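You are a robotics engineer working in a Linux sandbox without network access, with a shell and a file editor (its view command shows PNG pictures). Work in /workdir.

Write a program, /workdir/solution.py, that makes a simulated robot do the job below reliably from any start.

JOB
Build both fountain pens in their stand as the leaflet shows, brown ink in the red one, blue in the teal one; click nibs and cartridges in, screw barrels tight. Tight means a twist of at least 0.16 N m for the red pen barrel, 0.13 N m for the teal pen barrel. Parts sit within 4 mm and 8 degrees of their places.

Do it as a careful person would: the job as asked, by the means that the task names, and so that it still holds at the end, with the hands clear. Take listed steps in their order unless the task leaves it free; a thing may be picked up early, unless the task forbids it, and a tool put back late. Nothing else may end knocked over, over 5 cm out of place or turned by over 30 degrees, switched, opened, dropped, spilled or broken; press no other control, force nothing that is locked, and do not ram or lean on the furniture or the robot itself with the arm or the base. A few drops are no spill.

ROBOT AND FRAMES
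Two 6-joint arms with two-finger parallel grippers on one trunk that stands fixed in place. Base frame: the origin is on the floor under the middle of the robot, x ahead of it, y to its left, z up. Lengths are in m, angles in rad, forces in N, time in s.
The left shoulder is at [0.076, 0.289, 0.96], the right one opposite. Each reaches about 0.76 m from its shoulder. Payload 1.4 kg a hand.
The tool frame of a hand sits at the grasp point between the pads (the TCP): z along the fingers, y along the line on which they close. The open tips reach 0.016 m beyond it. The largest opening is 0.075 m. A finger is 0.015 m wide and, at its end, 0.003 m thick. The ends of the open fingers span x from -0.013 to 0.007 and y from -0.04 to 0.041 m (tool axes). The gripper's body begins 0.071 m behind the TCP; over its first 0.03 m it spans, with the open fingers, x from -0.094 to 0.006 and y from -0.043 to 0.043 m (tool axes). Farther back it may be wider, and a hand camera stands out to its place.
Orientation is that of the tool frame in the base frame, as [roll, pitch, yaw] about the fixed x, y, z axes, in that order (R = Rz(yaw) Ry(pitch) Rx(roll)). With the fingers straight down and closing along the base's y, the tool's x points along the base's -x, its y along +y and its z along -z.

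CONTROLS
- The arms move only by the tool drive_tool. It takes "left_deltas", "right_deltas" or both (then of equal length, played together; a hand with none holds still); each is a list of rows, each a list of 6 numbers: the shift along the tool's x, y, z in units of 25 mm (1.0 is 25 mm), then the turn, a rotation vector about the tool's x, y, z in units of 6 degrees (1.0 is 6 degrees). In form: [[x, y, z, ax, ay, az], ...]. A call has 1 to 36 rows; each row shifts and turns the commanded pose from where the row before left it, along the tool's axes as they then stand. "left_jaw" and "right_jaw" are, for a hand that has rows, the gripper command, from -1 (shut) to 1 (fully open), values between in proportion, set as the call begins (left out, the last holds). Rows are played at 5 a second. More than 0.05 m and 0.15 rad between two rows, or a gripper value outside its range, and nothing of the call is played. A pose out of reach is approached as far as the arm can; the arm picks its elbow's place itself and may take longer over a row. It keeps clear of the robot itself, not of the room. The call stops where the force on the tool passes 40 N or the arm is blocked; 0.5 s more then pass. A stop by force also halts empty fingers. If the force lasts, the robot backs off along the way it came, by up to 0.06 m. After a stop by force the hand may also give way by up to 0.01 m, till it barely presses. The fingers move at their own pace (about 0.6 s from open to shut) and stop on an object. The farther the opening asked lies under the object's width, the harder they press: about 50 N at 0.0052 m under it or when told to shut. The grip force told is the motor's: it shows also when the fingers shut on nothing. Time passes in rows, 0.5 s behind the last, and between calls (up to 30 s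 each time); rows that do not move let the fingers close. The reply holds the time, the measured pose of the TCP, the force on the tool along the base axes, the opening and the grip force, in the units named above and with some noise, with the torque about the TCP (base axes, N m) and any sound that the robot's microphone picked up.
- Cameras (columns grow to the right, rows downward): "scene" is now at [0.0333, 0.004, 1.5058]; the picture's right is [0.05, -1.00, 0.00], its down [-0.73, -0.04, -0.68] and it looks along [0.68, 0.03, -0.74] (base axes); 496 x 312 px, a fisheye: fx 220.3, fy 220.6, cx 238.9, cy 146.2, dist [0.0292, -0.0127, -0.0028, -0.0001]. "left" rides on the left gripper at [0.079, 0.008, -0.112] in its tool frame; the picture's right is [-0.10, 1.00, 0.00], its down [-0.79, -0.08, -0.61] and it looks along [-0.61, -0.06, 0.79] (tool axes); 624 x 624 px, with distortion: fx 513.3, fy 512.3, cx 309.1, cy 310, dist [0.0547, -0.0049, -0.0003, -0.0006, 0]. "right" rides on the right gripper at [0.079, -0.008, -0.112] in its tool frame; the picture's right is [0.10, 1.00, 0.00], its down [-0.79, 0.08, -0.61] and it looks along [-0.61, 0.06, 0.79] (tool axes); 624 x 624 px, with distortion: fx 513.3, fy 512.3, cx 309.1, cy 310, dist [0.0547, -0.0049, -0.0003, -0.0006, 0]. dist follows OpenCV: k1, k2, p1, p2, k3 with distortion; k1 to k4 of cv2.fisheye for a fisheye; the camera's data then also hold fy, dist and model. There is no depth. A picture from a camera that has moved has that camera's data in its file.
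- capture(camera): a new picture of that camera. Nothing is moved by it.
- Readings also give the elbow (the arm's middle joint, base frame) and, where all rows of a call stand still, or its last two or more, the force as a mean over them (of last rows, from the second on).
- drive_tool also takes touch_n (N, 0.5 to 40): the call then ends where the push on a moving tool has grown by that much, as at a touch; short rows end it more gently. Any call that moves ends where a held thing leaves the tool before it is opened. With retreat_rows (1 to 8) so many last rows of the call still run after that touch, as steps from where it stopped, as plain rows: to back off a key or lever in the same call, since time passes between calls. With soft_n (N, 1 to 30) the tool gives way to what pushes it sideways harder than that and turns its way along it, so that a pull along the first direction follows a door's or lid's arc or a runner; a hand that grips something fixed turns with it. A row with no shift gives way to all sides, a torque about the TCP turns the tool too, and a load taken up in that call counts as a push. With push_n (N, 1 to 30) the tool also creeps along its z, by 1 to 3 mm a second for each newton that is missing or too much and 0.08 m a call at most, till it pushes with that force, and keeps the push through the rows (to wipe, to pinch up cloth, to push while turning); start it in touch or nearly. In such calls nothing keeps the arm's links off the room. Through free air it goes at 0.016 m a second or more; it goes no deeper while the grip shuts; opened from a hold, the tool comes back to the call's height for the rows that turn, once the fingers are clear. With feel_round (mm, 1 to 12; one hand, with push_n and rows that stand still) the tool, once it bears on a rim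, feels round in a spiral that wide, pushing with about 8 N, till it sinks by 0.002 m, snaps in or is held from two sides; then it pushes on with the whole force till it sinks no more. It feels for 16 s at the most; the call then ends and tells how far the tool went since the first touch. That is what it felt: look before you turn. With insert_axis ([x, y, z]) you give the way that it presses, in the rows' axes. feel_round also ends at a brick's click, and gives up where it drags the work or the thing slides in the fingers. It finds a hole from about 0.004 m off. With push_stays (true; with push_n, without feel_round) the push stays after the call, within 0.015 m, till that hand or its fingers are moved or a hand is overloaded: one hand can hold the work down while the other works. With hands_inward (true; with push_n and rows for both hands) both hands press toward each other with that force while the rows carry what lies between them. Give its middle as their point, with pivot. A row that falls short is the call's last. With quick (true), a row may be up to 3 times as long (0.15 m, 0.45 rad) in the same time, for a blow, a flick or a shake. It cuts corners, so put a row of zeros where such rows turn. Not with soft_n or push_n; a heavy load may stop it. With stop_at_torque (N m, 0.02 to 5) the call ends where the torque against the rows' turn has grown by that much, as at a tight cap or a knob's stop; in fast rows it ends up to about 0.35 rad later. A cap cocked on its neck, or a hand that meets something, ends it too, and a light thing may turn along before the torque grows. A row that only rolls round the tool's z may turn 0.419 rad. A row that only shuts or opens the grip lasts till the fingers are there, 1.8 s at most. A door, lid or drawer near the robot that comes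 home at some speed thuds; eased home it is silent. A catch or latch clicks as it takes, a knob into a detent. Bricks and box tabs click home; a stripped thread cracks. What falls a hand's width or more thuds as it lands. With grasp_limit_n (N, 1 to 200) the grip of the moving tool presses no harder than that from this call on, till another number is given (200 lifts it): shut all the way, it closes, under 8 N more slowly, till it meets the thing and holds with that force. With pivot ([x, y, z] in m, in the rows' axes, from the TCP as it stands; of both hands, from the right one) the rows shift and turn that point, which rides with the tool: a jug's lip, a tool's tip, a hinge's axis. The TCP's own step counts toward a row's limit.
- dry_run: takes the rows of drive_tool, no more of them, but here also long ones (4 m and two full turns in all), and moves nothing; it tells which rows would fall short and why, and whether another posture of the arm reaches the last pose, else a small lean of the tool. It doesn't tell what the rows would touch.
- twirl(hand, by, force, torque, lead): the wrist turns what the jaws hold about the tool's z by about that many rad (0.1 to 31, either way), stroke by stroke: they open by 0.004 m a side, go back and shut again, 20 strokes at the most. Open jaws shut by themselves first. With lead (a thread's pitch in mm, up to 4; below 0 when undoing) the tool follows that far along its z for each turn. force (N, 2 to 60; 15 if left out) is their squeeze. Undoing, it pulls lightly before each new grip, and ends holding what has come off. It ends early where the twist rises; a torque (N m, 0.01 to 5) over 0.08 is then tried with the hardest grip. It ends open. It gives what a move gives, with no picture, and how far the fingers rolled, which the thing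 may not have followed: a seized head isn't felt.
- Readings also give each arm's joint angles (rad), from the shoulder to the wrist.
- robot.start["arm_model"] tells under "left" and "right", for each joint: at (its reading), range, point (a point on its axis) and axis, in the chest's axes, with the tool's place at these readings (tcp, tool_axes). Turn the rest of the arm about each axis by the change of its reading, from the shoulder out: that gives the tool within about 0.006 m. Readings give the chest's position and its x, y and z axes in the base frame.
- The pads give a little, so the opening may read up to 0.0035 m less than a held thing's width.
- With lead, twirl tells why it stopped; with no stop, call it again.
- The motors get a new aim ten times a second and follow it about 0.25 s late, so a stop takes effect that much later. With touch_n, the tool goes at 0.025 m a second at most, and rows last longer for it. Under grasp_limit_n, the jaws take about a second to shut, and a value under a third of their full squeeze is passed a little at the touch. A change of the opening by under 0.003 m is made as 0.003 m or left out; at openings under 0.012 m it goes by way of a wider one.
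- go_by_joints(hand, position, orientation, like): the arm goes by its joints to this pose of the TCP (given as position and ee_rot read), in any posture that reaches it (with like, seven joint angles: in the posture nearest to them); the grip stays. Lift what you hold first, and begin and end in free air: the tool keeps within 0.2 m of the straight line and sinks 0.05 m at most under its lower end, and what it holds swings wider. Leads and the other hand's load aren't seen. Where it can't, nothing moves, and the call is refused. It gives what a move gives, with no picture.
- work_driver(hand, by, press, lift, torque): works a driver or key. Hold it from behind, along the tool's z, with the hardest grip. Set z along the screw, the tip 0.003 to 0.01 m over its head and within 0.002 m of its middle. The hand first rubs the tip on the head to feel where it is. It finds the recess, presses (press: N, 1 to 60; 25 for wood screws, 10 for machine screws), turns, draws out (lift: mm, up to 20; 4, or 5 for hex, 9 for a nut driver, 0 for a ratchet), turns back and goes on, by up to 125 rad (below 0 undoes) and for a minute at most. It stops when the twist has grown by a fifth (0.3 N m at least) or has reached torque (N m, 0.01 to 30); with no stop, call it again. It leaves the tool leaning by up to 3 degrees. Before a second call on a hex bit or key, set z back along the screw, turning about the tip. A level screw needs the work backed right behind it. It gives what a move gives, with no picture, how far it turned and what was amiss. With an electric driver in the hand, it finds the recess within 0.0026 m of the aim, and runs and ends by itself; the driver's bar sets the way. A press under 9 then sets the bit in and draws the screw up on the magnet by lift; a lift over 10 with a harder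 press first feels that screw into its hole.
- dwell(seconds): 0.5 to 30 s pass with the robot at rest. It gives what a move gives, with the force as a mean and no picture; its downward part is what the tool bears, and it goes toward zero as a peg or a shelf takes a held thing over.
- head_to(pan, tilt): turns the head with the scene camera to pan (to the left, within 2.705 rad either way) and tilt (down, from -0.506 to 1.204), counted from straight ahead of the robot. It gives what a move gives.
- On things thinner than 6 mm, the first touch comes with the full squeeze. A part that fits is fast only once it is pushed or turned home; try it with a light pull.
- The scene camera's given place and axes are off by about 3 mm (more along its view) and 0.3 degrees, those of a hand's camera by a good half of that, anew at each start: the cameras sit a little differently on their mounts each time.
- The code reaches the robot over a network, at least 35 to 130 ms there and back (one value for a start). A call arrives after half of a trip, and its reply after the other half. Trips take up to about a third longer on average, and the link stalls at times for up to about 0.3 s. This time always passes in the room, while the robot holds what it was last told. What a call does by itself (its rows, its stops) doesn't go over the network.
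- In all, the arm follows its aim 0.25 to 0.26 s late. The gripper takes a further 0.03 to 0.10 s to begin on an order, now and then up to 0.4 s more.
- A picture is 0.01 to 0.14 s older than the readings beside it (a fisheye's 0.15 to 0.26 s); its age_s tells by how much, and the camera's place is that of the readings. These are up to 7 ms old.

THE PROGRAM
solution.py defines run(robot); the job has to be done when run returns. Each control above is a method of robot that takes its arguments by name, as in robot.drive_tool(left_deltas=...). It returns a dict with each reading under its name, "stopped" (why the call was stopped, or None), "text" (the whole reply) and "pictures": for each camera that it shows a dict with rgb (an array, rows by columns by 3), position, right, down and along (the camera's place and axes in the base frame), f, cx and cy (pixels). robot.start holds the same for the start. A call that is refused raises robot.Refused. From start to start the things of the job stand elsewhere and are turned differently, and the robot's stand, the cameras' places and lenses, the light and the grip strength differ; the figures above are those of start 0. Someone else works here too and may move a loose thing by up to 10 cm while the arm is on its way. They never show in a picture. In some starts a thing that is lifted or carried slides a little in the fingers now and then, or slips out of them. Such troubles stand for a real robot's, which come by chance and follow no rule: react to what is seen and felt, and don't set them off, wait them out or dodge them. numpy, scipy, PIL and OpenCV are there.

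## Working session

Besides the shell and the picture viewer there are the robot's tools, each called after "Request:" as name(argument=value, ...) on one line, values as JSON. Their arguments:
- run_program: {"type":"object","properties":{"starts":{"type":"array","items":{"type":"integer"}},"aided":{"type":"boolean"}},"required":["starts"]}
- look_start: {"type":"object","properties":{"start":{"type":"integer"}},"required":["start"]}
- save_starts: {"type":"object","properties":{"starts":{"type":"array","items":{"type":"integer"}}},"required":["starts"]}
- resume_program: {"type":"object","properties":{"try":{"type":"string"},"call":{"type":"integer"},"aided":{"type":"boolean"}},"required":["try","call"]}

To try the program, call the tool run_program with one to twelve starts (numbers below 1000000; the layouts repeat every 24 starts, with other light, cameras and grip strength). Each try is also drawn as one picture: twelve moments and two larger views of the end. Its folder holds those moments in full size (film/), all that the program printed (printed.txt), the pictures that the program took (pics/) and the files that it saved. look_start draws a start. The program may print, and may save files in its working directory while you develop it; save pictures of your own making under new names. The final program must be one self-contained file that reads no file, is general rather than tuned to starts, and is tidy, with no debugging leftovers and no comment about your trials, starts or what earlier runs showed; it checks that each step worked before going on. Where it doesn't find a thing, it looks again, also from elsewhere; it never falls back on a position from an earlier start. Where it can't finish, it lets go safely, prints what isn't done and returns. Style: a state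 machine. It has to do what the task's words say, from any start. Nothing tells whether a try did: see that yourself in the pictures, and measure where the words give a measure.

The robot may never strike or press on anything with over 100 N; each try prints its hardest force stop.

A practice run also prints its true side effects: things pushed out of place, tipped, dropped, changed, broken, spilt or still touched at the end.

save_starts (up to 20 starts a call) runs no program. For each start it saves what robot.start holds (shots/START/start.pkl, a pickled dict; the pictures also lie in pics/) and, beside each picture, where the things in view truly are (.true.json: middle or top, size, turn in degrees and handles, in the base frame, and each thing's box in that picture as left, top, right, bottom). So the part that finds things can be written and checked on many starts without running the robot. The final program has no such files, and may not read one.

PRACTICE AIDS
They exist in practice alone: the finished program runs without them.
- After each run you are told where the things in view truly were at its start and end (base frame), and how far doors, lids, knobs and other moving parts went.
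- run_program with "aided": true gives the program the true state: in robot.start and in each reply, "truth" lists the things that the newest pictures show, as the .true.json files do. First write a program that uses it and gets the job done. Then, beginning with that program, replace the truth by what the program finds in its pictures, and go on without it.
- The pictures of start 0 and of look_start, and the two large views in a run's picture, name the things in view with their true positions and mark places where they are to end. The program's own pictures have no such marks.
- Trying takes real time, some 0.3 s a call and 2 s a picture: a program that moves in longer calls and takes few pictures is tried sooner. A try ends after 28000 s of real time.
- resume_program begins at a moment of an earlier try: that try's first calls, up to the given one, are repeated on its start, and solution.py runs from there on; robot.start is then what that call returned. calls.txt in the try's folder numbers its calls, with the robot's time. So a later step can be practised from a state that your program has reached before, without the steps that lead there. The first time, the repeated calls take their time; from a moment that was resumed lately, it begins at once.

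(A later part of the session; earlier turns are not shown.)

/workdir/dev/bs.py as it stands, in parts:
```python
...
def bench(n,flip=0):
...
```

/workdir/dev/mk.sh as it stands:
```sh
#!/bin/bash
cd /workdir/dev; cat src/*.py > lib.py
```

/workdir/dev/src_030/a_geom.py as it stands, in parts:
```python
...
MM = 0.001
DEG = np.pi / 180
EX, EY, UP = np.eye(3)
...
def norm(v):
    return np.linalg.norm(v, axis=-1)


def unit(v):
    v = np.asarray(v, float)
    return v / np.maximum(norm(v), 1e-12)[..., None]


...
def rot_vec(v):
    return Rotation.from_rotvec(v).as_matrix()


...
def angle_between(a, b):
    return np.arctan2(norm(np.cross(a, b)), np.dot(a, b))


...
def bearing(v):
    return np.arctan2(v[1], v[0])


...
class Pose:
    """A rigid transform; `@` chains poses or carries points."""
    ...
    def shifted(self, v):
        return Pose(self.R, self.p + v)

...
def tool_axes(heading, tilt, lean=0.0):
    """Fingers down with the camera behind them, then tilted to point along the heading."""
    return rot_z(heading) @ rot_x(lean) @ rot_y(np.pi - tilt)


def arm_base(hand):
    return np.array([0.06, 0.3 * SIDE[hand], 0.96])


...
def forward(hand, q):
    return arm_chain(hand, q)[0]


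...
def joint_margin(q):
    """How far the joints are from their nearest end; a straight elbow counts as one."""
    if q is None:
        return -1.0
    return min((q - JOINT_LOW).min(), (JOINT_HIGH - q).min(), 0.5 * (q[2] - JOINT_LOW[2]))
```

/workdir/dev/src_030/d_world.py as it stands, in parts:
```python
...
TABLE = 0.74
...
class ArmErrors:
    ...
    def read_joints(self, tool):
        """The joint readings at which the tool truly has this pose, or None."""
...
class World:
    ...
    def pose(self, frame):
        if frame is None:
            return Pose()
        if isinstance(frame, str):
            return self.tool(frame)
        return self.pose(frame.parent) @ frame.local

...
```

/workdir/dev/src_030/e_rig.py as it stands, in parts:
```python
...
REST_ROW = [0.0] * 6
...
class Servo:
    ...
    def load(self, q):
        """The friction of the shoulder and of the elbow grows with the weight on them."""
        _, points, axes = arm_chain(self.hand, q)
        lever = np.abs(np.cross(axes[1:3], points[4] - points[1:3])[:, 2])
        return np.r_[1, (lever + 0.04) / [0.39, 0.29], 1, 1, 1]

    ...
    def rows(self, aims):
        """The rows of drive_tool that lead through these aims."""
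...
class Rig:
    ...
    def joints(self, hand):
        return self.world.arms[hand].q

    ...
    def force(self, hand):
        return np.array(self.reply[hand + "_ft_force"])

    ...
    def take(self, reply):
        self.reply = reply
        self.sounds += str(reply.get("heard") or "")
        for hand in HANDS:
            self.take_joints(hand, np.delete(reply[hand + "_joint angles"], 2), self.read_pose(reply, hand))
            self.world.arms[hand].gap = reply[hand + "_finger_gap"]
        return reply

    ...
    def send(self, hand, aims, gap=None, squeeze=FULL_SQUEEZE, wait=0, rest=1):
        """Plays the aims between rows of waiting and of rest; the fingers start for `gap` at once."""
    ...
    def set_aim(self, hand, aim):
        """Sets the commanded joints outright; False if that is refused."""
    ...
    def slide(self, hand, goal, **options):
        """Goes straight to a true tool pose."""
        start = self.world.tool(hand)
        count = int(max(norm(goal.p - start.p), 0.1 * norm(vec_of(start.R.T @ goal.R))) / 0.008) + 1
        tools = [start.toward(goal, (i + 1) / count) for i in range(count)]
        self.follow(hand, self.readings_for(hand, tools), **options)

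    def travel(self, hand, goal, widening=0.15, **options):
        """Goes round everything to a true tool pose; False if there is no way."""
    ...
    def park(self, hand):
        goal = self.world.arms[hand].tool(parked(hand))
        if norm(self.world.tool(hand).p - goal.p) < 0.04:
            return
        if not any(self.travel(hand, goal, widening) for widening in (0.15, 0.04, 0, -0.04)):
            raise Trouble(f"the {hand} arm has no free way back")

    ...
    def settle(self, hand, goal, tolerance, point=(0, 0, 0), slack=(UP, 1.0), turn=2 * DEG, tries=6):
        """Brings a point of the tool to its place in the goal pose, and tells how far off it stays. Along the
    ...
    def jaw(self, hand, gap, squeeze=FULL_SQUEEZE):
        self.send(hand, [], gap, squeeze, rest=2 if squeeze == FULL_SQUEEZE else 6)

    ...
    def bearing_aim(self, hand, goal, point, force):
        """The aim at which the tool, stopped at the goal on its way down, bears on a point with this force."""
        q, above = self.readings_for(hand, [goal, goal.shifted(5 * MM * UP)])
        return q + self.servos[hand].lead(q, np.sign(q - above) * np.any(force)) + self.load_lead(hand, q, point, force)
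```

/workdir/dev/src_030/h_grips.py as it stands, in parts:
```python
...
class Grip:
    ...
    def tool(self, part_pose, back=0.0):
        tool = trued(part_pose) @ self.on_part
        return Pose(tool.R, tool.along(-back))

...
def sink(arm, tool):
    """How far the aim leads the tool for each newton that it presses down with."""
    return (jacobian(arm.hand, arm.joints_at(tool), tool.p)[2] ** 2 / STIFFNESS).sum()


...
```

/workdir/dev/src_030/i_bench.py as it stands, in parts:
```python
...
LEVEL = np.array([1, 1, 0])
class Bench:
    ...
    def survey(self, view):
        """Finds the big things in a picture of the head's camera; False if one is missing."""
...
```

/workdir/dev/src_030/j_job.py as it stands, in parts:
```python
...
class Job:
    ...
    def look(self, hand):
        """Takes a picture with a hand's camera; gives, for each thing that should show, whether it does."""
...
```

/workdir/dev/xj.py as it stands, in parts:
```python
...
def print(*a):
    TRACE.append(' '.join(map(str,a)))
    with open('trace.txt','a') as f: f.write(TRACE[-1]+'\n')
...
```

```bash
cd /workdir/dev; cat src/f1_plan.py; cat xj.py; cat bj.sh tr.sh ed.py; cat t14.py; cat x5.py
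```

```text
# ---------------------------------------------------------------------------------------------
# Keeping clear
# ---------------------------------------------------------------------------------------------

FINGER_WIRE = np.unique(np.vstack([piece.wire(0.02) for piece in FINGERS[1]]).round(5), axis=0)
BODY_WIRE = np.vstack([piece.wire(0.04) for piece in PALM + CAMERA_BODY])
HAND_BALLS = np.array([(0, 0, -5, 22), (-12, 0, -30, 35), (-15, 0, -68, 52), (-65, 0, -68, 52),
                       (-48, 0, -120, 44), (30, 0, -121, 22), (87, 0, -123, 32)]) * MM
LEVER_DOUBT = 0.035
ROBOT_PLATE = Convex(box_corners((-0.1, 0.168), (-0.5, 0.5), (0.77, 0.868)))
ROBOT_MAST = Convex(box_corners((-0.3, 0.0), (-0.2, 0.2), (0.77, 1.7)))


def arm_balls(arm, q, with_hand=False):
    """Balls around the forearm and the wrist, for true joint angles."""
    tool, points, axes = arm_chain(arm.hand, q)
    forearm = np.linspace(points[2], points[3], 6)
    motor = points[4] + np.outer([0, 0.04, 0.07], SIDE[arm.hand] * axes[4])
    hand = HAND_BALLS if with_hand else HAND_BALLS[:0]
    return arm.base @ np.vstack([forearm, motor, tool @ hand[:, :3]]), np.r_[[0.045] * 6, [0.036] * 3, hand[:, 3]]


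def room_between(balls, others):
    return (norm(balls[0][:, None] - others[0]) - balls[1][:, None] - others[1]).min(initial=1.0)


def arms_apart(world, hand, tools):
    """Whether the other arm, where it is, is well away from these poses of a hand."""
    arm, other = world.arms[hand], world.arms[OTHER[hand]]
    there = arm_balls(other, other.true_joints(other.q), True)
    return all(room_between(arm_balls(arm, q, True), there) > 0.04 for q in map(arm.joints_at, tools) if q is not None)


class Room:
    """What one hand has to keep clear of. Its fingers and its load may touch the things in `touching`, and come
    down to a `floor`. Even its aim, which lies `dip` lower while it presses, must stay off the robot's own plate."""

    def __init__(self, world, hand, touching=(), without_other_arm=False, floor=None, dip=0.0):
        self.world, self.hand, self.arm, self.floor, self.dip = world, hand, world.arms[hand], floor, dip
        carried = [thing for part in world.things if part.parent == hand for thing in world.family(part)]
        self.load = [(thing.shape, world.tool(hand).inv() @ world.pose(thing)) for thing in carried]
        self.solids = [(thing.shape, world.pose(thing), thing in touching)
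                       for thing in world.things if thing not in carried]
        self.solids += [(shape, pose, False) for shape, pose in world.scenery]
        balls = [(pose @ shape.balls()[0], shape.balls()[1], np.full(len(shape.balls()[1]), touch))
                 for shape, pose, touch in self.solids]
        self.other = (np.zeros((0, 3)), np.zeros(0))
        if not without_other_arm:
            other = world.arms[OTHER[hand]]
            self.other = arm_balls(other, other.true_joints(other.q), True)
        balls.append((*self.other, np.zeros(len(self.other[1]), bool)))
        self.centres, self.radii, self.touch = (np.concatenate(column) for column in zip(*balls))

    def clearance(self, tools, gap, load=None, most=0.06):
        """The least room around the hand at each pose, less an allowance far from the fingertips."""
        R, p = np.array([tool.R for tool in tools]), np.array([tool.p for tool in tools])
        fingers = FINGER_WIRE + [0, gap / 2, 0]
        own = np.vstack([fingers, fingers * [1, -1, 1], BODY_WIRE])
        points = own @ R.transpose(0, 2, 1) + p[:, None]
        if self.floor:
            points[:, own[:, 2] > -0.02, 2] = np.maximum(points[:, own[:, 2] > -0.02, 2], self.floor + 0.018)
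        room = self.outside(points, LEVER_DOUBT * norm(own), False)

        middle = p + R @ [0, 0, -0.09]
        near = norm(self.centres - np.clip(self.centres, middle.min(0), middle.max(0))) < 0.15 + most + self.radii
        if near.any():
            local = (self.centres[near] - p[:, None]) @ R
            size = self.radii[near] + LEVER_DOUBT * norm(local)
            for piece in PALM + CAMERA_BODY:
                room = np.minimum(room, (piece.distance(local) - size).min(1))
            local[..., 1] = np.abs(local[..., 1]) - gap / 2
            for piece in FINGERS[1]:
                room = np.minimum(room, (piece.distance(local) - size + self.touch[near]).min(1))

        for shape, pose in self.load if load is None else load:
            centres = (pose @ shape.balls()[0]) @ R.transpose(0, 2, 1) + p[:, None]
            room = np.minimum(room, self.outside(centres, shape.balls()[1], True))
        return np.minimum(room, most)

    def outside(self, points, radii, is_load):
        """For each set of balls, how far it is from the table, the big things and, for a load, the parts."""
        room = np.minimum(points[..., 2] - TABLE, ROBOT_PLATE.distance(points - self.dip * UP))
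        room = np.minimum(room, ROBOT_MAST.distance(points))
        for shape, pose, touch in self.solids:
            if not touch if is_load else isinstance(shape, Convex):
                room = np.minimum(room, shape.distance(pose.inv() @ points))
        return (room - radii).min(1)

    def arm_clearance(self, q):
        """The room around the forearm and the wrist, for true joint angles."""
        centres, radii = arm_balls(self.arm, q)
        return min(self.outside(centres[None], radii, False)[0], room_between((centres, radii), self.other))

    def path_clearance(self, path, gap):
        """The room at each of these joint readings."""
        true = [self.arm.true_joints(q) for q in path]
        return np.minimum(self.clearance([self.arm.base @ forward(self.hand, q) for q in true], gap),
                          [self.arm_clearance(q) for q in true])


def joint_line(start, end, step=0.05):
    count = int(np.abs((end - start) * [1, 1, 1, 0.6, 0.6, 0.4]).sum() / step) + 1
    return list(np.linspace(start, end, count + 1)[1:])


def plan_route(room, goal, gap, widening, margin=0.02):
    """Joint readings that lead to the goal readings with room to spare, or None. Where there is little room
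    at an end, it has to grow at the rate of `widening` away from there."""
    world, hand = room.world, room.hand
    start = room.arm.q
    ends = [forward(hand, start), forward(hand, goal)]
    end_room = room.path_clearance([start, goal], gap)

    def free(a, b):
        path = joint_line(a, b, 0.035)
        tools = [forward(hand, q) for q in path]
        allowed = margin
        for end, given in zip(ends, end_room):
            away = np.array([norm(tool.p - end.p) + 0.1 * norm(vec_of(tool.R.T @ end.R)) for tool in tools])
            allowed = np.minimum(allowed, given - MM + widening * away)
        return (room.path_clearance(path, gap) >= allowed).all()

    def raised(end, height):
        return inverse(hand, end.shifted(height * UP + 0.4 * height * unit(arm_base(hand) - end.p) * [1, 1, 0]))

    def detours():
        yield []
        for height in (0.03, 0.06, 0.1, 0.15):
            a, b = (raised(end, height) for end in ends)
            yield from ([a], [b], [a, b])
        for _ in range(60):
            a, b = (inverse(hand, end.shifted(world.random.uniform([-0.08, -0.08, 0], [0.03, 0.08, 0.15])))
                    for end in ends)
            yield [a, b]
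            yield [a, parked(hand), b]

    for vias in detours():
        corners = [start] + vias + [goal]
        legs = list(zip(corners, corners[1:]))
        if all(joint_margin(q) > 0.03 for q in vias) and all(free(a, b) for a, b in legs):
            return [q for a, b in legs for q in joint_line(a, b, 0.09)]
    return None


def parked(hand):
    return inverse(hand, Pose(tool_axes(0, 10 * DEG), [0.27, 0.42 * SIDE[hand], 1.0]))


def ease(q):
    """Scores joint angles by their margin, and by how much farther the elbow could still stretch."""
    return -1.0 if q is None else min((joint_margin(q) - 0.07) / 0.16, (65 * (q[2] - JOINT_LOW[2]) ** 2 - 3) / 12)


def rate_poses(room, options, gap, load=None, need=3 * MM):
    """Scores lists of true tool poses by their worst joint margin and room: 0 is just fit, 1 is ample."""
    arm = room.arm
    scores = np.full(len(options), -np.inf)
    for i, tools in enumerate(options):
        if all(joint_margin(arm.joints_at(tool)) > 0 for tool in tools):
            scores[i] = min(ease(arm.read_joints(tool)) for tool in tools)
    fit = np.flatnonzero(scores > 0)
    if len(fit):
        clear = room.clearance([tool for i in fit for tool in options[i]], gap, load, most=0.03)
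        scores[fit] = np.minimum(scores[fit], (clear.reshape(len(fit), -1).min(1) - need) / (10 * MM))
    for i in np.flatnonzero(scores > 0):
        scores[i] = min(scores[i], room.arm_clearance(arm.joints_at(options[i][0])) / 0.02)
    return np.where(scores > 0, np.minimum(scores, 1) + 0.05 * np.minimum(scores, 2), -np.inf)


def viewpoints(world, hand, targets, merit, distances=(0.2, 0.25, 0.32, 0.4, 0.5), margin=0.02):
    """Tool poses from which the hand's camera sees the target points, the best first: nothing
    should be before them, and something plain behind. `merit` rates the camera's line of sight."""
    middle = np.mean(targets, axis=0)
    mount = world.arms[hand].mount
    sight = mount.R @ unit([0, -0.22, 1])
    tools, scores = [], []
    for heading, tilt, distance in itertools.product(range(-135, 136, 15), (-10, 5, 20, 35, 48), distances):
        R = tool_axes(heading * DEG, tilt * DEG)
        tools.append(Pose(R, middle - R @ (mount.p + distance * sight)))
        scores.append(merit(R @ sight) - 4 * distance)
    scores = scores + 0.5 * rate_poses(Room(world, hand), [[tool] for tool in tools], FULL_GAP, need=margin)
    solids = world.solids(hand, without=hand)
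    around = [(shape, pose) for shape, pose in solids
              if not (isinstance(shape, Lathe) and shape.distance(pose.inv() @ targets).min() < 3 * MM)]
    for i in np.argsort(-scores)[:60]:
        eye = tools[i] @ mount.p
        rays, distance = unit(targets - eye), norm(targets - eye)
        depth, colour, _ = cast_all(around, eye, rays)
        on_table = targets[:, 2] - TABLE < 0.24 * -rays[:, 2]
        plain_backdrop = np.where(np.isfinite(depth), np.isin(colour, (GREY, WOOD)), on_table)
        scores[i] += 10 - 3 * np.mean(depth < distance - 0.02) + 0.6 * np.mean(plain_backdrop)
    return [tools[i] for i in np.argsort(-scores)[:40] if np.isfinite(scores[i])]
import pickle,time,traceback
np.set_printoptions(precision=2,suppress=True,linewidth=170)
import builtins
TRACE=[]
def print(*a):
    TRACE.append(' '.join(map(str,a)))
    with open('trace.txt','a') as f: f.write(TRACE[-1]+'\n')
DONE=[]; LOOSE=[]; STOP=None
class Dev(Job):
    def __init__(s,robot):
        s.robot=robot; s.n=0; s.dump=[]; s.states={}; s.truth={}; s.shim=True; s.t0=time.process_time()
        Job.__init__(s,robot)
        for name in('survey','choose','find','pick','insert','check','press','hold','reach','let_go','lay','set_down','recover','finish'):
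            def wrap_(f,name=name):
                def g():
                    if name!='choose': print('== %s %s  call %d t %.0f cpu %.0f'%(name,s.part.name if s.part else '',s.calls(),s.rig.reply['t'],time.process_time()-s.t0))
                    if STOP and STOP(s,name): raise KeyboardInterrupt
                    r=f()
                    if name=='survey' and s.shim: s.apply_shim()
                    return r
                return g
            setattr(s,name,wrap_(getattr(s,name)))
    def calls(s): return len([1 for l in s.robot.L if l[0] not in('note','start')])
    def apply_shim(s):
        s.shim=False
        for p in s.bench.parts:
            if p.name in DONE: s.bench.put_in_base(p,0,.1*MM); p.done=p.clicked=p.tight=True
            if p.name in LOOSE: s.bench.put_in_base(p,p.kind.loose,3*MM)
        for t in s.world.things: print('   ',t.name,s.world.pose(t).p*1000,'%.0f'%(bearing(s.world.pose(t).R[:,2 if t.parent is None and isinstance(t,Part) else 0])/DEG))
    def pack(s):
        w=s.world; b=s.bench; names={id(t):t.name for t in w.things}
        for i,h in enumerate(b.holders):
            names[id(h)]='holder%d'%i
            for c in w.children(h):
                if c.name=='peg': names[id(c)]='peg%d'%i
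        P=lambda p:(p.R,p.p)
        return dict(cov=w.cov.copy(),arms={h:(a.values.copy(),a.q,a.lash,a.gap,P(a.mount),a.mount_known) for h,a in w.arms.items()},
            things=[(names[id(t)],t.parent if t.parent is None or isinstance(t.parent,str) else names.get(id(t.parent),t.parent.name),P(t.local),t.pivot,t.slot) for t in w.things],
            slots={p.name:p.slot for p in b.parts},scenery=[P(p) for _,p in w.scenery],part=s.part and s.part.name,call=s.calls(),
            parts={p.name:(p.done,p.clicked,p.troubles,p.holder and b.holders.index(p.holder)) for p in b.parts})
    def tr(s):
        for l in s.robot.L[-6:]:
            for t in l[2].get('truth',[]): s.truth[t['name']]=t
    def tell(s,*names):
        s.tr(); return ' '.join('%s'%(t and (t['centre'],t['yaw'],t['tilt']),) for n in names for t in[s.truth.get(n)])
    def look(s,h):
        w=s.world; T0=w.tool(h); s.states[s.n+1]=s.pack(); seen=Job.look(s,h); s.states[s.n+1]['pic']=s.robot.pics(); T1=w.tool(h); s.n+=1; v=s.view
        print('  look',s.n,h[0],'d',((T1.p-T0.p)/MM).round(1),' '.join('%s:%d'%(''.join(x[:3] for x in k.name.split()[:2]),100*k.share) for k in seen))
        im=np.clip(v.image[:,:,::-1],0,255).astype(np.uint8).copy(); e=w.edges(v,w.things)
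        if len(e):
            sh,f=v.find_edges(e,2.0)
            for u,d,k in zip(e.uv,sh,f): cv2.circle(im,tuple(np.round(u*8).astype(int)),6,(0,255,0) if k and abs(d)<1.3 else (255,0,255),-1,cv2.LINE_AA,3)
        im=im[::-1,::-1].copy(); cv2.putText(im,'%d %s'%(s.n,h),(5,25),0,0.8,(0,255,255),2); cv2.imwrite('o%03d.jpg'%s.n,im)
        s.dump.append((s.n,h,s.calls(),w.eye(v).R,w.eye(v).p,[(k.name,w.pose(k).R,w.pose(k).p,getattr(k,'share',0) if seen.get(k) else 0) for k in w.things],{a:(w.tool(a).R,w.tool(a).p,s.rig.gap(a)) for a in HANDS}))
        return seen
def main(robot):
    job=JOB(robot)
    try: job.run()
    except KeyboardInterrupt: print('stopped')
    except Exception: print(traceback.format_exc())
    finally: builtins.print(job.troubles,'troubles;',TRACE[-1][-300:]); pickle.dump(job.dump,open('dump.pkl','wb')); pickle.dump(job.states,open('states.pkl','wb'))
JOB=Dev
#!/bin/bash
cd /workdir/dev; ./mk.sh; cat lib.py xj.py "$@" log.py > ../solution.py; python3 -m py_compile ../solution.py; rm -rf ../__pycache__
#!/bin/bash
# tr.sh RUN [width] : the trace without looks and routine lines; repeated failures are folded
python3 - "$1" "${2:-300}" <<'P'
import sys,re,glob
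f=glob.glob('/workdir/runs/%s/trace.txt'%sys.argv[1])[0]; W=int(sys.argv[2]); L=[]; look=0
for l in open(f):
    l=l.rstrip().replace(' section','').replace('cartridge','ink')
    m=re.match(r'  look (\d+)',l)
    if m: look=int(m[1]); continue
    if l.startswith('    ') and 'File' not in l or re.match(r'== (survey|recover|check|let_go)|The .* is in',l): continue
    m=re.match(r'== (\w+) (.*?) +call (\d+)',l)
    if m: L.append('%s %s @%s #%d'%(m[1],m[2],m[3],look+1)); continue
    if not L: L.append('')
    m=re.match(r'press (\d+)',l)
    if m: L[-1]+=' '+m[1]+('*' if 'snap' in l else ''); continue
    m=re.match(r'stroke \d+ (\d+) (\S+)',l)
    if m: L[-1]+=' %d'%round(100*float(m[2]))+('!' if 'crack' in l else ''); continue
    l=re.sub(r'^(red|teal|brown|blue) \w+: ','!',l); l=re.sub(r'^check \w+ \w+','ck',l).replace('lowered','lo').replace('True','T').replace('False','F').replace('None','-')
    l=re.sub(r'-?\d+\.\d*',lambda m:'%.0f'%float(m[0]) if abs(float(m[0]))>9 else '%.1f'%float(m[0]) if abs(float(m[0]))>.2 or not l.startswith('plan') else '%.0f'%(1000*float(m[0])),l) if 'twist' not in l else l
    L[-1]+=' ; '+re.sub(r' +',' ',l)
prev=None;k=0
for l in L:
    key=re.sub(r'[@#]\d+','',l)
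    if key==prev: k+=1; continue
    if k: print('   (x%d more)'%k); k=0
    print(l[:W]); prev=key
if k: print('   (x%d more)'%k)
P
import glob
def path(f): return glob.glob('/workdir/dev/src/'+f.replace('.py','')+'*.py')[0]
def sub(f,a,b,n=1):
    s=open(path(f)).read(); assert s.count(a)>=1,(f,a); assert n==0 or s.count(a)==n,(f,a,s.count(a)); open(path(f),'w').write(s.replace(a,b))
def cut(f,a,b,new):
    """replaces from a up to (not including) b"""
    s=open(path(f)).read(); assert s.count(a)==1,(f,a,s.count(a)); i=s.index(a); j=s.index(b,i+1) if b else len(s); open(path(f),'w').write(s[:i]+new+s[j:])
from st import *
import time
w,b,v,seen=relook('030_start19',49); p=b.part; h=p.parent
for k in HANDS: w.arms[k].q=parked(k)
g=grip_on(p); S=b.free_spots(.045); print((S[:,:2]*1000).round().astype(int).tolist()); arm=w.arms[h]
R=Room(w,h,[p],without_other_arm=True,floor=TABLE)
for s in S[[0,3,8,15]]:
    print(s); 
    for d in range(0,360,40):
        pose=lying_pose(s+p.shape.radius*UP,p.kind.waist,d*DEG); T=[g.tool(pose,k) for k in(0,.025,.06)]; q=[arm.read_joints(t) for t in T]
        print('  ',d,[round(ease(x),2) for x in q],None if q[2] is None else (q[2]/DEG).round(),R.clearance(T,.032,[]).round(3))
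    if s is S[3]: break
def main(robot):
    x=X(robot); x.setup(); rig,w=x.rig,x.w; h='left'; sv,arm=rig.servos[h],w.arms[h]
    p=np.array([0.52,-0.125,TABLE]); tip=np.array([.007,0,.016])
    for t in range(30,60,2):
        R=tool_axes(bearing(p-arm_base(h)),t*DEG); goal=Pose(R,p-R@tip)
        if joint_margin(arm.read_joints(goal.shifted(.05*UP)))>0.12 and joint_margin(arm.read_joints(goal))>0.12: break
    print('tilt',t,norm((p-arm_base(h))[:2]))
    rig.jaw(h,0.06)
    print(rig.travel(h,goal.shifted(0.09*UP),0.01)); x.look(h,'far'); rig.jaw(h,0)
    def down():
        rig.slide(h,goal.shifted(0.012*UP)); rig.slide(h,goal.shifted(-0.002*UP),free=False); x.say(h,'touch',goal,tip)
    def lag():
        a,b=forward(h,sv.aim),forward(h,rig.joints(h)); print('      lag',round(norm(a.p-b.p)/MM),round(norm(vec_of(a.R@b.R.T))/DEG,1),((sv.aim-rig.joints(h))/DEG).round(1))
    def sync():
        T=forward(h,arm.read_joints(goal.shifted(0.04*UP)))
        try:
            rig.take(robot.go_by_joints(hand=h,position=T.p.tolist(),orientation=Rotation.from_matrix(T.R).as_euler('xyz').tolist())); sv.aim=inverse(h,T)
        except robot.Refused as e: print('refused',e); sv.aim=rig.joints(h).copy(); rig.slide(h,goal.shifted(0.04*UP))
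        x.say(h,'sync',goal,tip)
    def ff(F):
        ok=rig.send(h,[q+rig.load_lead(h,q,tip,-F*UP)],rest=2); x.say(h,'ff %g'%F,goal,tip); lag(); return ok
    def push(F,n=15,**k):
        ax=(forward(h,sv.aim).R.T@-UP).tolist()
        try: r=rig.take(robot.drive_tool(left_deltas=[REST_ROW]*n,push_n=F,insert_axis=ax,**k))
        except robot.Refused as e: print('refused',e); return
        x.say(h,'push %g'%F,goal,tip); print('     ',r['t'],r['stopped'],r.get('left_mean force'),[l for l in r['text'].split('\n') if not l.startswith(('left_','right_','chest','head','t:'))])
    down(); q=rig.joints(h).copy()
    for F in(8,12,14,16,17,18,19,20,21,22,24,26,28):
        if not ff(F): break
    sync(); down()
    push(28,25); push(28,25); push(28,25)
    rig.take(robot.dwell(seconds=1)); x.say(h,'dwell',goal,tip)
    sync(); down(); q=rig.joints(h).copy()
    ff(14); push(28,25); push(28,25,push_stays=True); push(28,25,push_stays=True)
    rig.take(robot.dwell(seconds=1)); x.say(h,'dwell',goal,tip)
    sync()
```

```bash
cd /workdir/dev; ./tr.sh 030_start11 260 | head -40; cat cl.py; cat lag.py; grep -n "press\|pull" ../runs/030_start11/trace.txt | head -40
```

```text
pick teal cap @8 #1
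insert teal cap @23 #5 ; lined 0.6 [-1.0 5.4 39] ; lined 0.5 [-0.9 4.9 39] ; lo [-1.2 -0.1 1.1] - T ; ck [ 0.3 -0.5 0.4]
pick red cap @47 #12
insert red cap @63 #16 ; lined 0.3 [-0.1 4.3 37] ; lined 0.3 [-0.1 4.4 37] ; lo [1.4 0.8 4.5] - T ; ck [0.6 0.2 0.3]
pick teal nib @84 #22
insert teal nib @99 #26
lay teal nib @99 #26
pick teal nib @112 #28
insert teal nib @126 #32 ; lined 0.5 [-1.4 3.1 54] ; lined 0.5 [-1.2 2.8 54] ; lo [ 0.6 -1.3 7.5] T T ; ck [ 0.0 -0.0 0.9]
press teal nib @159 #39 5 9 13* ; ck [-0.1 -0.1 -1.4]
pick red nib @182 #43
insert red nib @199 #47
lay red nib @199 #47
pick red nib @211 #49
insert red nib @228 #53 ; lined 0.5 [-2.0 4.4 54] ; lined 0.4 [-1.8 4.2 55] ; lo [-0.1 -0.2 10] T T ; ck [ 0.1 -0.4 0.9]
press red nib @253 #60 5 9 13 16* ; ck [-0.1 0.2 -0.5 ]
pick blue ink @287 #64
insert blue ink @299 #68 ; lined 0.5 [-0.9 2.2 22] ; lined 0.6 [-1.6 4.4 28 ] ; lined 0.5 [-1.0 3.7 28] ; lo [-0.3 0.9 10] T T ; lo [1.6 0.8 10] T T
press blue ink @334 #78 5 9 13 ; pull 7.8 8.2 ; !it did not click under 13 N ; ck [0.2 0.3 4.0 ]
press blue ink @362 #80 5 9 13 ; pull 12 4.3 ; !it did not click under 13 N ; ck [0.1 0.3 2.9]
press blue ink @407 #87 5 9 13 ; pull 8.7 7.2 ; !it did not click under 13 N ; ck [0.1 0.2 3.0]
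press blue ink @449 #93 5 9 13 ; pull 11 7.0 ; !it did not click under 13 N ; ck [0.2 0.3 2.9]
press blue ink @491 #99 5 ; !the left arm was stopped (stopped in row 4 (left hand): the arm was blocked; the commanded pose is now the measured one) ; ck [0.2 0.3 3.0]
press blue ink @520 #103 ; !the left arm does not reach that far ; ck [0.1 0.3 3.0 ]
press blue ink @544 #107 5 9 13 ; pull 10 8.4 ; !it did not click under 13 N ; ck [0.1 0.2 3.4]
press blue ink @597 #114 5 9 13 ; pull 11 4.6 ; !it did not click under 13 N ; ck [0.1 0.3 2.9]
press blue ink @642 #121 5 ; !the left arm was stopped (stopped in row 4 (left hand): the arm was blocked; the commanded pose is now the measured one)
lay blue ink @670 #124
set_down blue ink @670 #124
pick brown ink @675 #124
insert brown ink @691 #128 ; lined 1.0 [-3.9 1.1 25] ; lined 1.2 [-4.5 0.8 25] ; lo [-1.6 -1.7 10] T T ; lo [-1.0 -0.9 7.5] T T
press brown ink @741 #136 5 9 13 16 16 19 19 ; pull -16 36 ; !it did not click under 19 N ; ck [ 0.1 -0.2 4.0]
press brown ink @774 #138 5 9 13* ; ck [-0.0 -0.1 0.1 ]
pick red barrel @794 #142
insert red barrel @807 #146 ; lined 0.6 [-0.1 2.5 53] ; lined 0.7 [ 0.1 2.8 53] ; lo [ 1.1 -1.8 11] T T ; ck [0.0 0.3 5.8]
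hold red barrel @843 #152 ; plan right -28 270 59 92 340 64 70
reach red barrel @863 #155 8 6 10 9 9 13 10 10 18 12 12 16 12 14 13 24 28 27 36 38 ; The red barrel took a twist of 0.26 N m. ; ck [-0.3 0.7 0.9]
finish  @1054 #181 ; Not done: blue ink, teal barrel
"""cl.py RUN a b [hand]: compact list of calls"""
import sys,data,numpy as np
np.set_printoptions(precision=1,suppress=True,linewidth=170)
L,_=data.load(sys.argv[1]); L=[l for l in L if l[0]!='note']
for i in range(int(sys.argv[2]),min(len(L),int(sys.argv[3])+1)):
    n,k,r=L[i]
    if n=='capture': print(i,'cap',k['camera']); continue
    h='left' if 'left_deltas' in k or k.get('hand')=='left' else 'right'
    if len(sys.argv)>4 and h!=sys.argv[4]: continue
    t=r['text']; note=t[:t.find('t:')].strip()[:110] if len(sys.argv)>5 or 'reach' in t or 'short' in t or r.get('stopped') else ''
    print(i,n[:5],h[0],len(k.get(h+'_deltas',[])),'q',np.degrees(np.delete(r[h+'_joint angles'],2)),'p',(np.array(r[h+'_position'])*1e3).round(),'F',np.array(r[h+'_ft_force']).round(),'g%.1f'%(r[h+'_finger_gap']*1e3),r.get('heard') or '',note)
"""lag.py RUN.. : lag of the aim at the end of calls"""
from st import *
import sys
def lags(run):
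    L=pickle.load(open(f'/workdir/runs/{run}/log.pkl','rb')); aim={}; out=[]; t=0
    for i,(n,k,r) in enumerate(L):
        if n=='go_by_joints': aim[k['hand']]=forward(k['hand'],np.delete(k['like'],2))
        if n=='drive_tool':
            h='left' if 'left_deltas' in k else 'right'
            if h in aim:
                a0=aim[h]
                for row in k[h+'_deltas']: aim[h]=aim[h]@Pose(rot_vec(np.array(row[3:])*6*DEG),np.array(row[:3])*.025)
                T=Rig.read_pose(r,h); q=np.delete(r[h+'_joint angles'],2); qa=inverse(h,aim[h])
                out.append((i,len(k[h+'_deltas']),norm(aim[h].p-T.p)/MM,norm(vec_of(aim[h].R@T.R.T))/DEG,norm(aim[h].p-a0.p)/MM,None if qa is None else ((qa-q)/DEG).round(),r['stopped'],r['t']-t,np.array(r[h+'_ft_force']).round(),r.get('heard')))
                if r['stopped'] or 'out of reach' in r['text']: del aim[h]
        t=r.get('t',t)
    return out
if __name__=='__main__':
  for run in sys.argv[2:]:
    for o in lags(run):
        if o[2]>float(sys.argv[1]) or o[6]: print(run[4:],o[0],'rows',o[1],'lag %.0f mm %.0f deg step %.0f'%o[2:5],o[5],'BLOCK' if o[6] else '','%.1fs'%o[7],o[8],o[9] or '')
79:== press teal nib section  call 159 t 235 cpu 20
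83:press 5 [0.6 0.5 8.5] 
84:press 9 [ 1.7 -0.1 12.8] 
85:press 13 [-1.2  1.  15.4] snap
117:== press red nib section  call 253 t 369 cpu 30
121:press 5 [-1.7  1.6  6.8] 
122:press 9 [-7.3  5.  13.1] 
123:press 13 [-0.1 -0.8 16.2] 
124:press 16 [-5.3  3.1 19.3] snap
150:== press blue cartridge  call 334 t 472 cpu 37
151:press 5 [ 5.9 -1.  12.4] 
152:press 9 [ 1.3  0.9 14.7] 
153:press 13 [ 1.   0.2 19. ] 
155:pull 7.848298251624586 8.189275867648615
162:== press blue cartridge  call 362 t 530 cpu 40
166:press 5 [-8.7  4.1  7. ] 
167:press 9 [-7.9  4.  11.3] 
168:press 13 [-9.2  5.3 15. ] 
172:pull 11.762760793385118 4.349680535981393
179:== press blue cartridge  call 407 t 620 cpu 46
183:press 5 [-8.1  3.7  6.5] 
184:press 9 [-5.4  3.1  9.9] 
185:press 13 [-9.1  5.2 13.5] 
188:pull 8.735529282650644 7.152786138984846
195:== press blue cartridge  call 449 t 706 cpu 52
199:press 5 [-11.    4.2   5.6] 
200:press 9 [-4.4  2.4 11.7] 
201:press 13 [-10.5   4.2  15.1] 
204:pull 11.390593269065107 7.044217168445277
211:== press blue cartridge  call 491 t 786 cpu 57
215:press 5 [-9.2  5.2  7.4] 
222:== press blue cartridge  call 520 t 837 cpu 59
232:== press blue cartridge  call 544 t 879 cpu 61
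236:press 5 [-11.    4.6   5.8] 
237:press 9 [-6.8  2.8 11.5] 
238:press 13 [-9.2  4.5 13.3] 
242:pull 10.114924633907728 8.409348850060283
249:== press blue cartridge  call 597 t 978 cpu 66
253:press 5 [-8.3  4.4  7.6] 
254:press 9 [-7.7  4.9 11.3] 
```

```bash
cd /workdir; cat dev/log.py
```

```text
class Log:
    def __init__(s,robot):
        s._r=robot; s.start=robot.start; s.Refused=robot.Refused; s.L=[('start',{},s._strip(robot.start))]
    def _strip(s,r):
        d=dict(r); d['pictures']={c:{k:v for k,v in p.items() if k!='rgb'} for c,p in r.get('pictures',{}).items()}; return d
    def __getattr__(s,n):
        f=getattr(s._r,n)
        def g(**k):
            r=f(**k); s.L.append((n,k,s._strip(r))); return r
        return g
    def pics(s): return sum(len(l[2].get('pictures',{})) for l in s.L)-1
    def note(s,*a): s.L.append(('note',a,{}))
    def save(s): pickle.dump(s.L,open('log.pkl','wb'))
def run(robot):
    robot=Log(robot)
    try: main(robot)
    finally: robot.save()
```

```bash
cd /workdir/dev; cat > y20.py <<'E'
class Exp(Dev):
    def run(s):
        s.survey(); rig,w=s.rig,s.world; h='left'; sv,arm=rig.servos[h],w.arms[h]; robot=s.robot
        p=w.pose(s.bench.stand).p*LEVEL+(TABLE+.032)*UP; tip=np.array([.007,0,.016])
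        for t in range(30,70,2):
            R=tool_axes(bearing(p-arm_base(h)),t*DEG); goal=Pose(R,p-R@tip)
            if joint_margin(arm.read_joints(goal.shifted(.05*UP)))>0.2 and joint_margin(arm.read_joints(goal))>0.2: break
        print('tilt',t,norm((p-arm_base(h))[:2]),sink(arm,goal)/MM)
        s.part=s.bench.parts[0]
        rig.travel(h,goal.shifted(0.07*UP),gap=.06); s.look(h); rig.jaw(h,0)
        out=unit((p-arm_base(h))*LEVEL)
        def say(n):
            a,b=forward(h,sv.aim),forward(h,rig.joints(h)); F=rig.force(h); r=rig.reply
            print(n,'t%.1f'%r['t'],'up %.1f out %.1f'%(F[2],-F@out),'lag',round(norm(a.p-b.p)/MM),'tip',(w.tool(h)@tip-p)/MM,'tilt %.1f'%(angle_between(w.tool(h).axis,goal.axis)/DEG),r['stopped'] or '',[l[:150] for l in r['text'].split('\n') if l and not l.startswith(('left_','right_','chest','head','t:'))])
        def down():
            rig.slide(h,goal.shifted(0.012*UP)); rig.settle(h,goal.shifted(0.012*UP),MM); rig.slide(h,goal.shifted(-0.002*UP),free=False); say('touch')
        def push(aims,F,level,rest):
            ax=forward(h,sv.aim).R.T@-UP; R=forward(h,sv.aim).R; rows=[]
            for row in sv.rows(aims):
                row=np.array(row); d=R.T@UP
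                if level: row[:3]-=d*(d@row[:3])
                R=R@rot_vec(row[3:]*6*DEG); rows.append(row.tolist())
            r=rig.take(robot.drive_tool(left_deltas=rows+[REST_ROW]*rest,push_n=F,insert_axis=ax.tolist())); say('push %g'%F); return not r['stopped']
        for level,rest in((True,20),(False,3)):
            down(); g=w.tool(h)
            for F in(5,9): rig.send(h,[rig.bearing_aim(h,g,tip,-F*UP)],rest=2); say('ff %d'%F)
            for F in(13,16,19,22,25):
                if not push([rig.bearing_aim(h,g,tip,-F*UP)],F,level,rest): break
            print(rig.set_aim(h,rig.bearing_aim(h,g,tip,0*UP))); say('unload')
            rig.slide(h,goal.shifted(0.03*UP)); say('up')
        rig.park(h)
JOB=Exp
E
./bj.sh y20.py; python3 - <<'E'
import json,glob
for n in (11,0,15,17,22):
    t=json.load(open(glob.glob(f'/workdir/shots/{n}/pics/*scene.true.json')[0]))
    t=t if isinstance(t,list) else t.get('things',t)
    print(n,[ (x['name'],x.get('centre') or x.get('middle')) for x in t if 'stand' in x['name']])
E
```

```text
11 [('pen stand', [0.578, 0.021, 0.756])]
0 [('pen stand', [0.574, 0.016, 0.756])]
15 [('pen stand', [0.567, -0.034, 0.756])]
17 [('pen stand', [0.543, 0.092, 0.756])]
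22 [('pen stand', [0.481, 0.07, 0.756])]
```

Request:
run_program(starts=[11], aided=true)

```text
start 11: the program ran to its end; ended at 63 s after 38 calls; force stops 0; side effects: none; picture: runs/031_start11/film.png
truly, at the start (base frame, m): pen stand middle [0.578, 0.021, 0.756], turned 47.0 degrees; teal desk pen cap middle [0.441, -0.101, 0.794], turned -43.0 degrees; red nib section middle [0.494, 0.112, 0.748], turned 128.0 degrees; brown ink cartridge middle [0.405, -0.066, 0.793], turned -43.0 degrees; red pen barrel middle [0.72, 0.168, 0.823], turned -25.0 degrees; teal nib section middle [0.446, 0.007, 0.748], turned 16.0 degrees; teal pen barrel middle [0.478, -0.135, 0.823], turned -43.0 degrees; pen part holder middle [0.423, -0.084, 0.772], turned -43.0 degrees
truly, at the end (base frame, m): pen stand middle [0.578, 0.021, 0.756], turned 47.0 degrees; teal pen barrel middle [0.478, -0.135, 0.823], turned -43.0 degrees; pen leaflet middle [0.7, -0.116, 0.873], turned -136.0 degrees; pen part holder middle [0.423, -0.084, 0.772], turned -43.0 degrees; pen part holder middle [0.652, 0.2, 0.772], turned -25.0 degrees
0 troubles; py", line 1246, in slide
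    self.follow(hand, self.readings_for(hand, tools), **options)
    ~~~~~~~~~~~^^^^^^^^^^^^^^^^^^^^^^^^^^^^^^^^^^^^^^^^^^^^^^^^^
  File "solution.py", line 1224, in follow
    raise Trouble(f"the {hand} arm does not follow")
<run_path>.Trouble: the left arm does not follow
```

```bash
cd /workdir/dev; grep -v "^    " ../runs/031_start11/trace.txt | cut -c1-420 | head -50
```

```text
== survey   call 2 t 2 cpu 0
tilt 30 0.5918502622792378 6.089450608562726
  look 1 l d [2.8 1.1 6.6] sta:93
touch t39.7 up 1.2 out 7.4 lag 12 tip [ 0.86 -0.29 -0.71] tilt 0.2  ["left joints allow a turn about the tool's z of: [2.094, -2.094]"]
ff 5 t41.0 up 7.9 out 13.2 lag 54 tip [-0.88 -0.25 -2.54] tilt 0.6  ["left joints allow a turn about the tool's z of: [2.094, -2.094]"]
ff 9 t42.2 up 11.9 out 10.5 lag 81 tip [-2.79  0.48 -3.51] tilt 0.9  ["left joints allow a turn about the tool's z of: [2.094, -2.094]"]
push 13 t47.0 up 14.4 out 4.7 lag 107 tip [-4.89  1.69 -4.25] tilt 1.3  ["left joints allow a turn about the tool's z of: [2.094, -2.094]"]
push 16 t51.8 up 16.8 out 6.5 lag 125 tip [-6.17  2.81 -5.17] tilt 1.7  ["left joints allow a turn about the tool's z of: [2.094, -2.094]"]
push 19 t57.0 up 2.1 out -9.7 lag 149 tip [-3.2   0.99 -2.88] tilt 0.8 stopped in row 21 (left hand): the arm was blocked (hand on something outside); the commanded pose is now the measured one ["left joints allow a turn about the tool's z of: [2.094, -2.094]", 'stops so far: 1', 'stopped in row 21 (left hand): the arm was blocked (hand on something outside); the commanded pose is now the measured one']
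True
unload t57.9 up 1.0 out -2.5 lag 5 tip [ 0.46 -0.11 -0.81] tilt 0.4  ['stops so far: 1']
up t60.4 up -1.1 out -0.4 lag 12 tip [ 1.51 -2.07 30.59] tilt 0.2  ['stops so far: 1']
Traceback (most recent call last):
  File "solution.py", line 2763, in main
  File "solution.py", line 2792, in run
  File "solution.py", line 2783, in down
  File "solution.py", line 1246, in slide
  File "solution.py", line 1224, in follow
<run_path>.Trouble: the left arm does not follow
```

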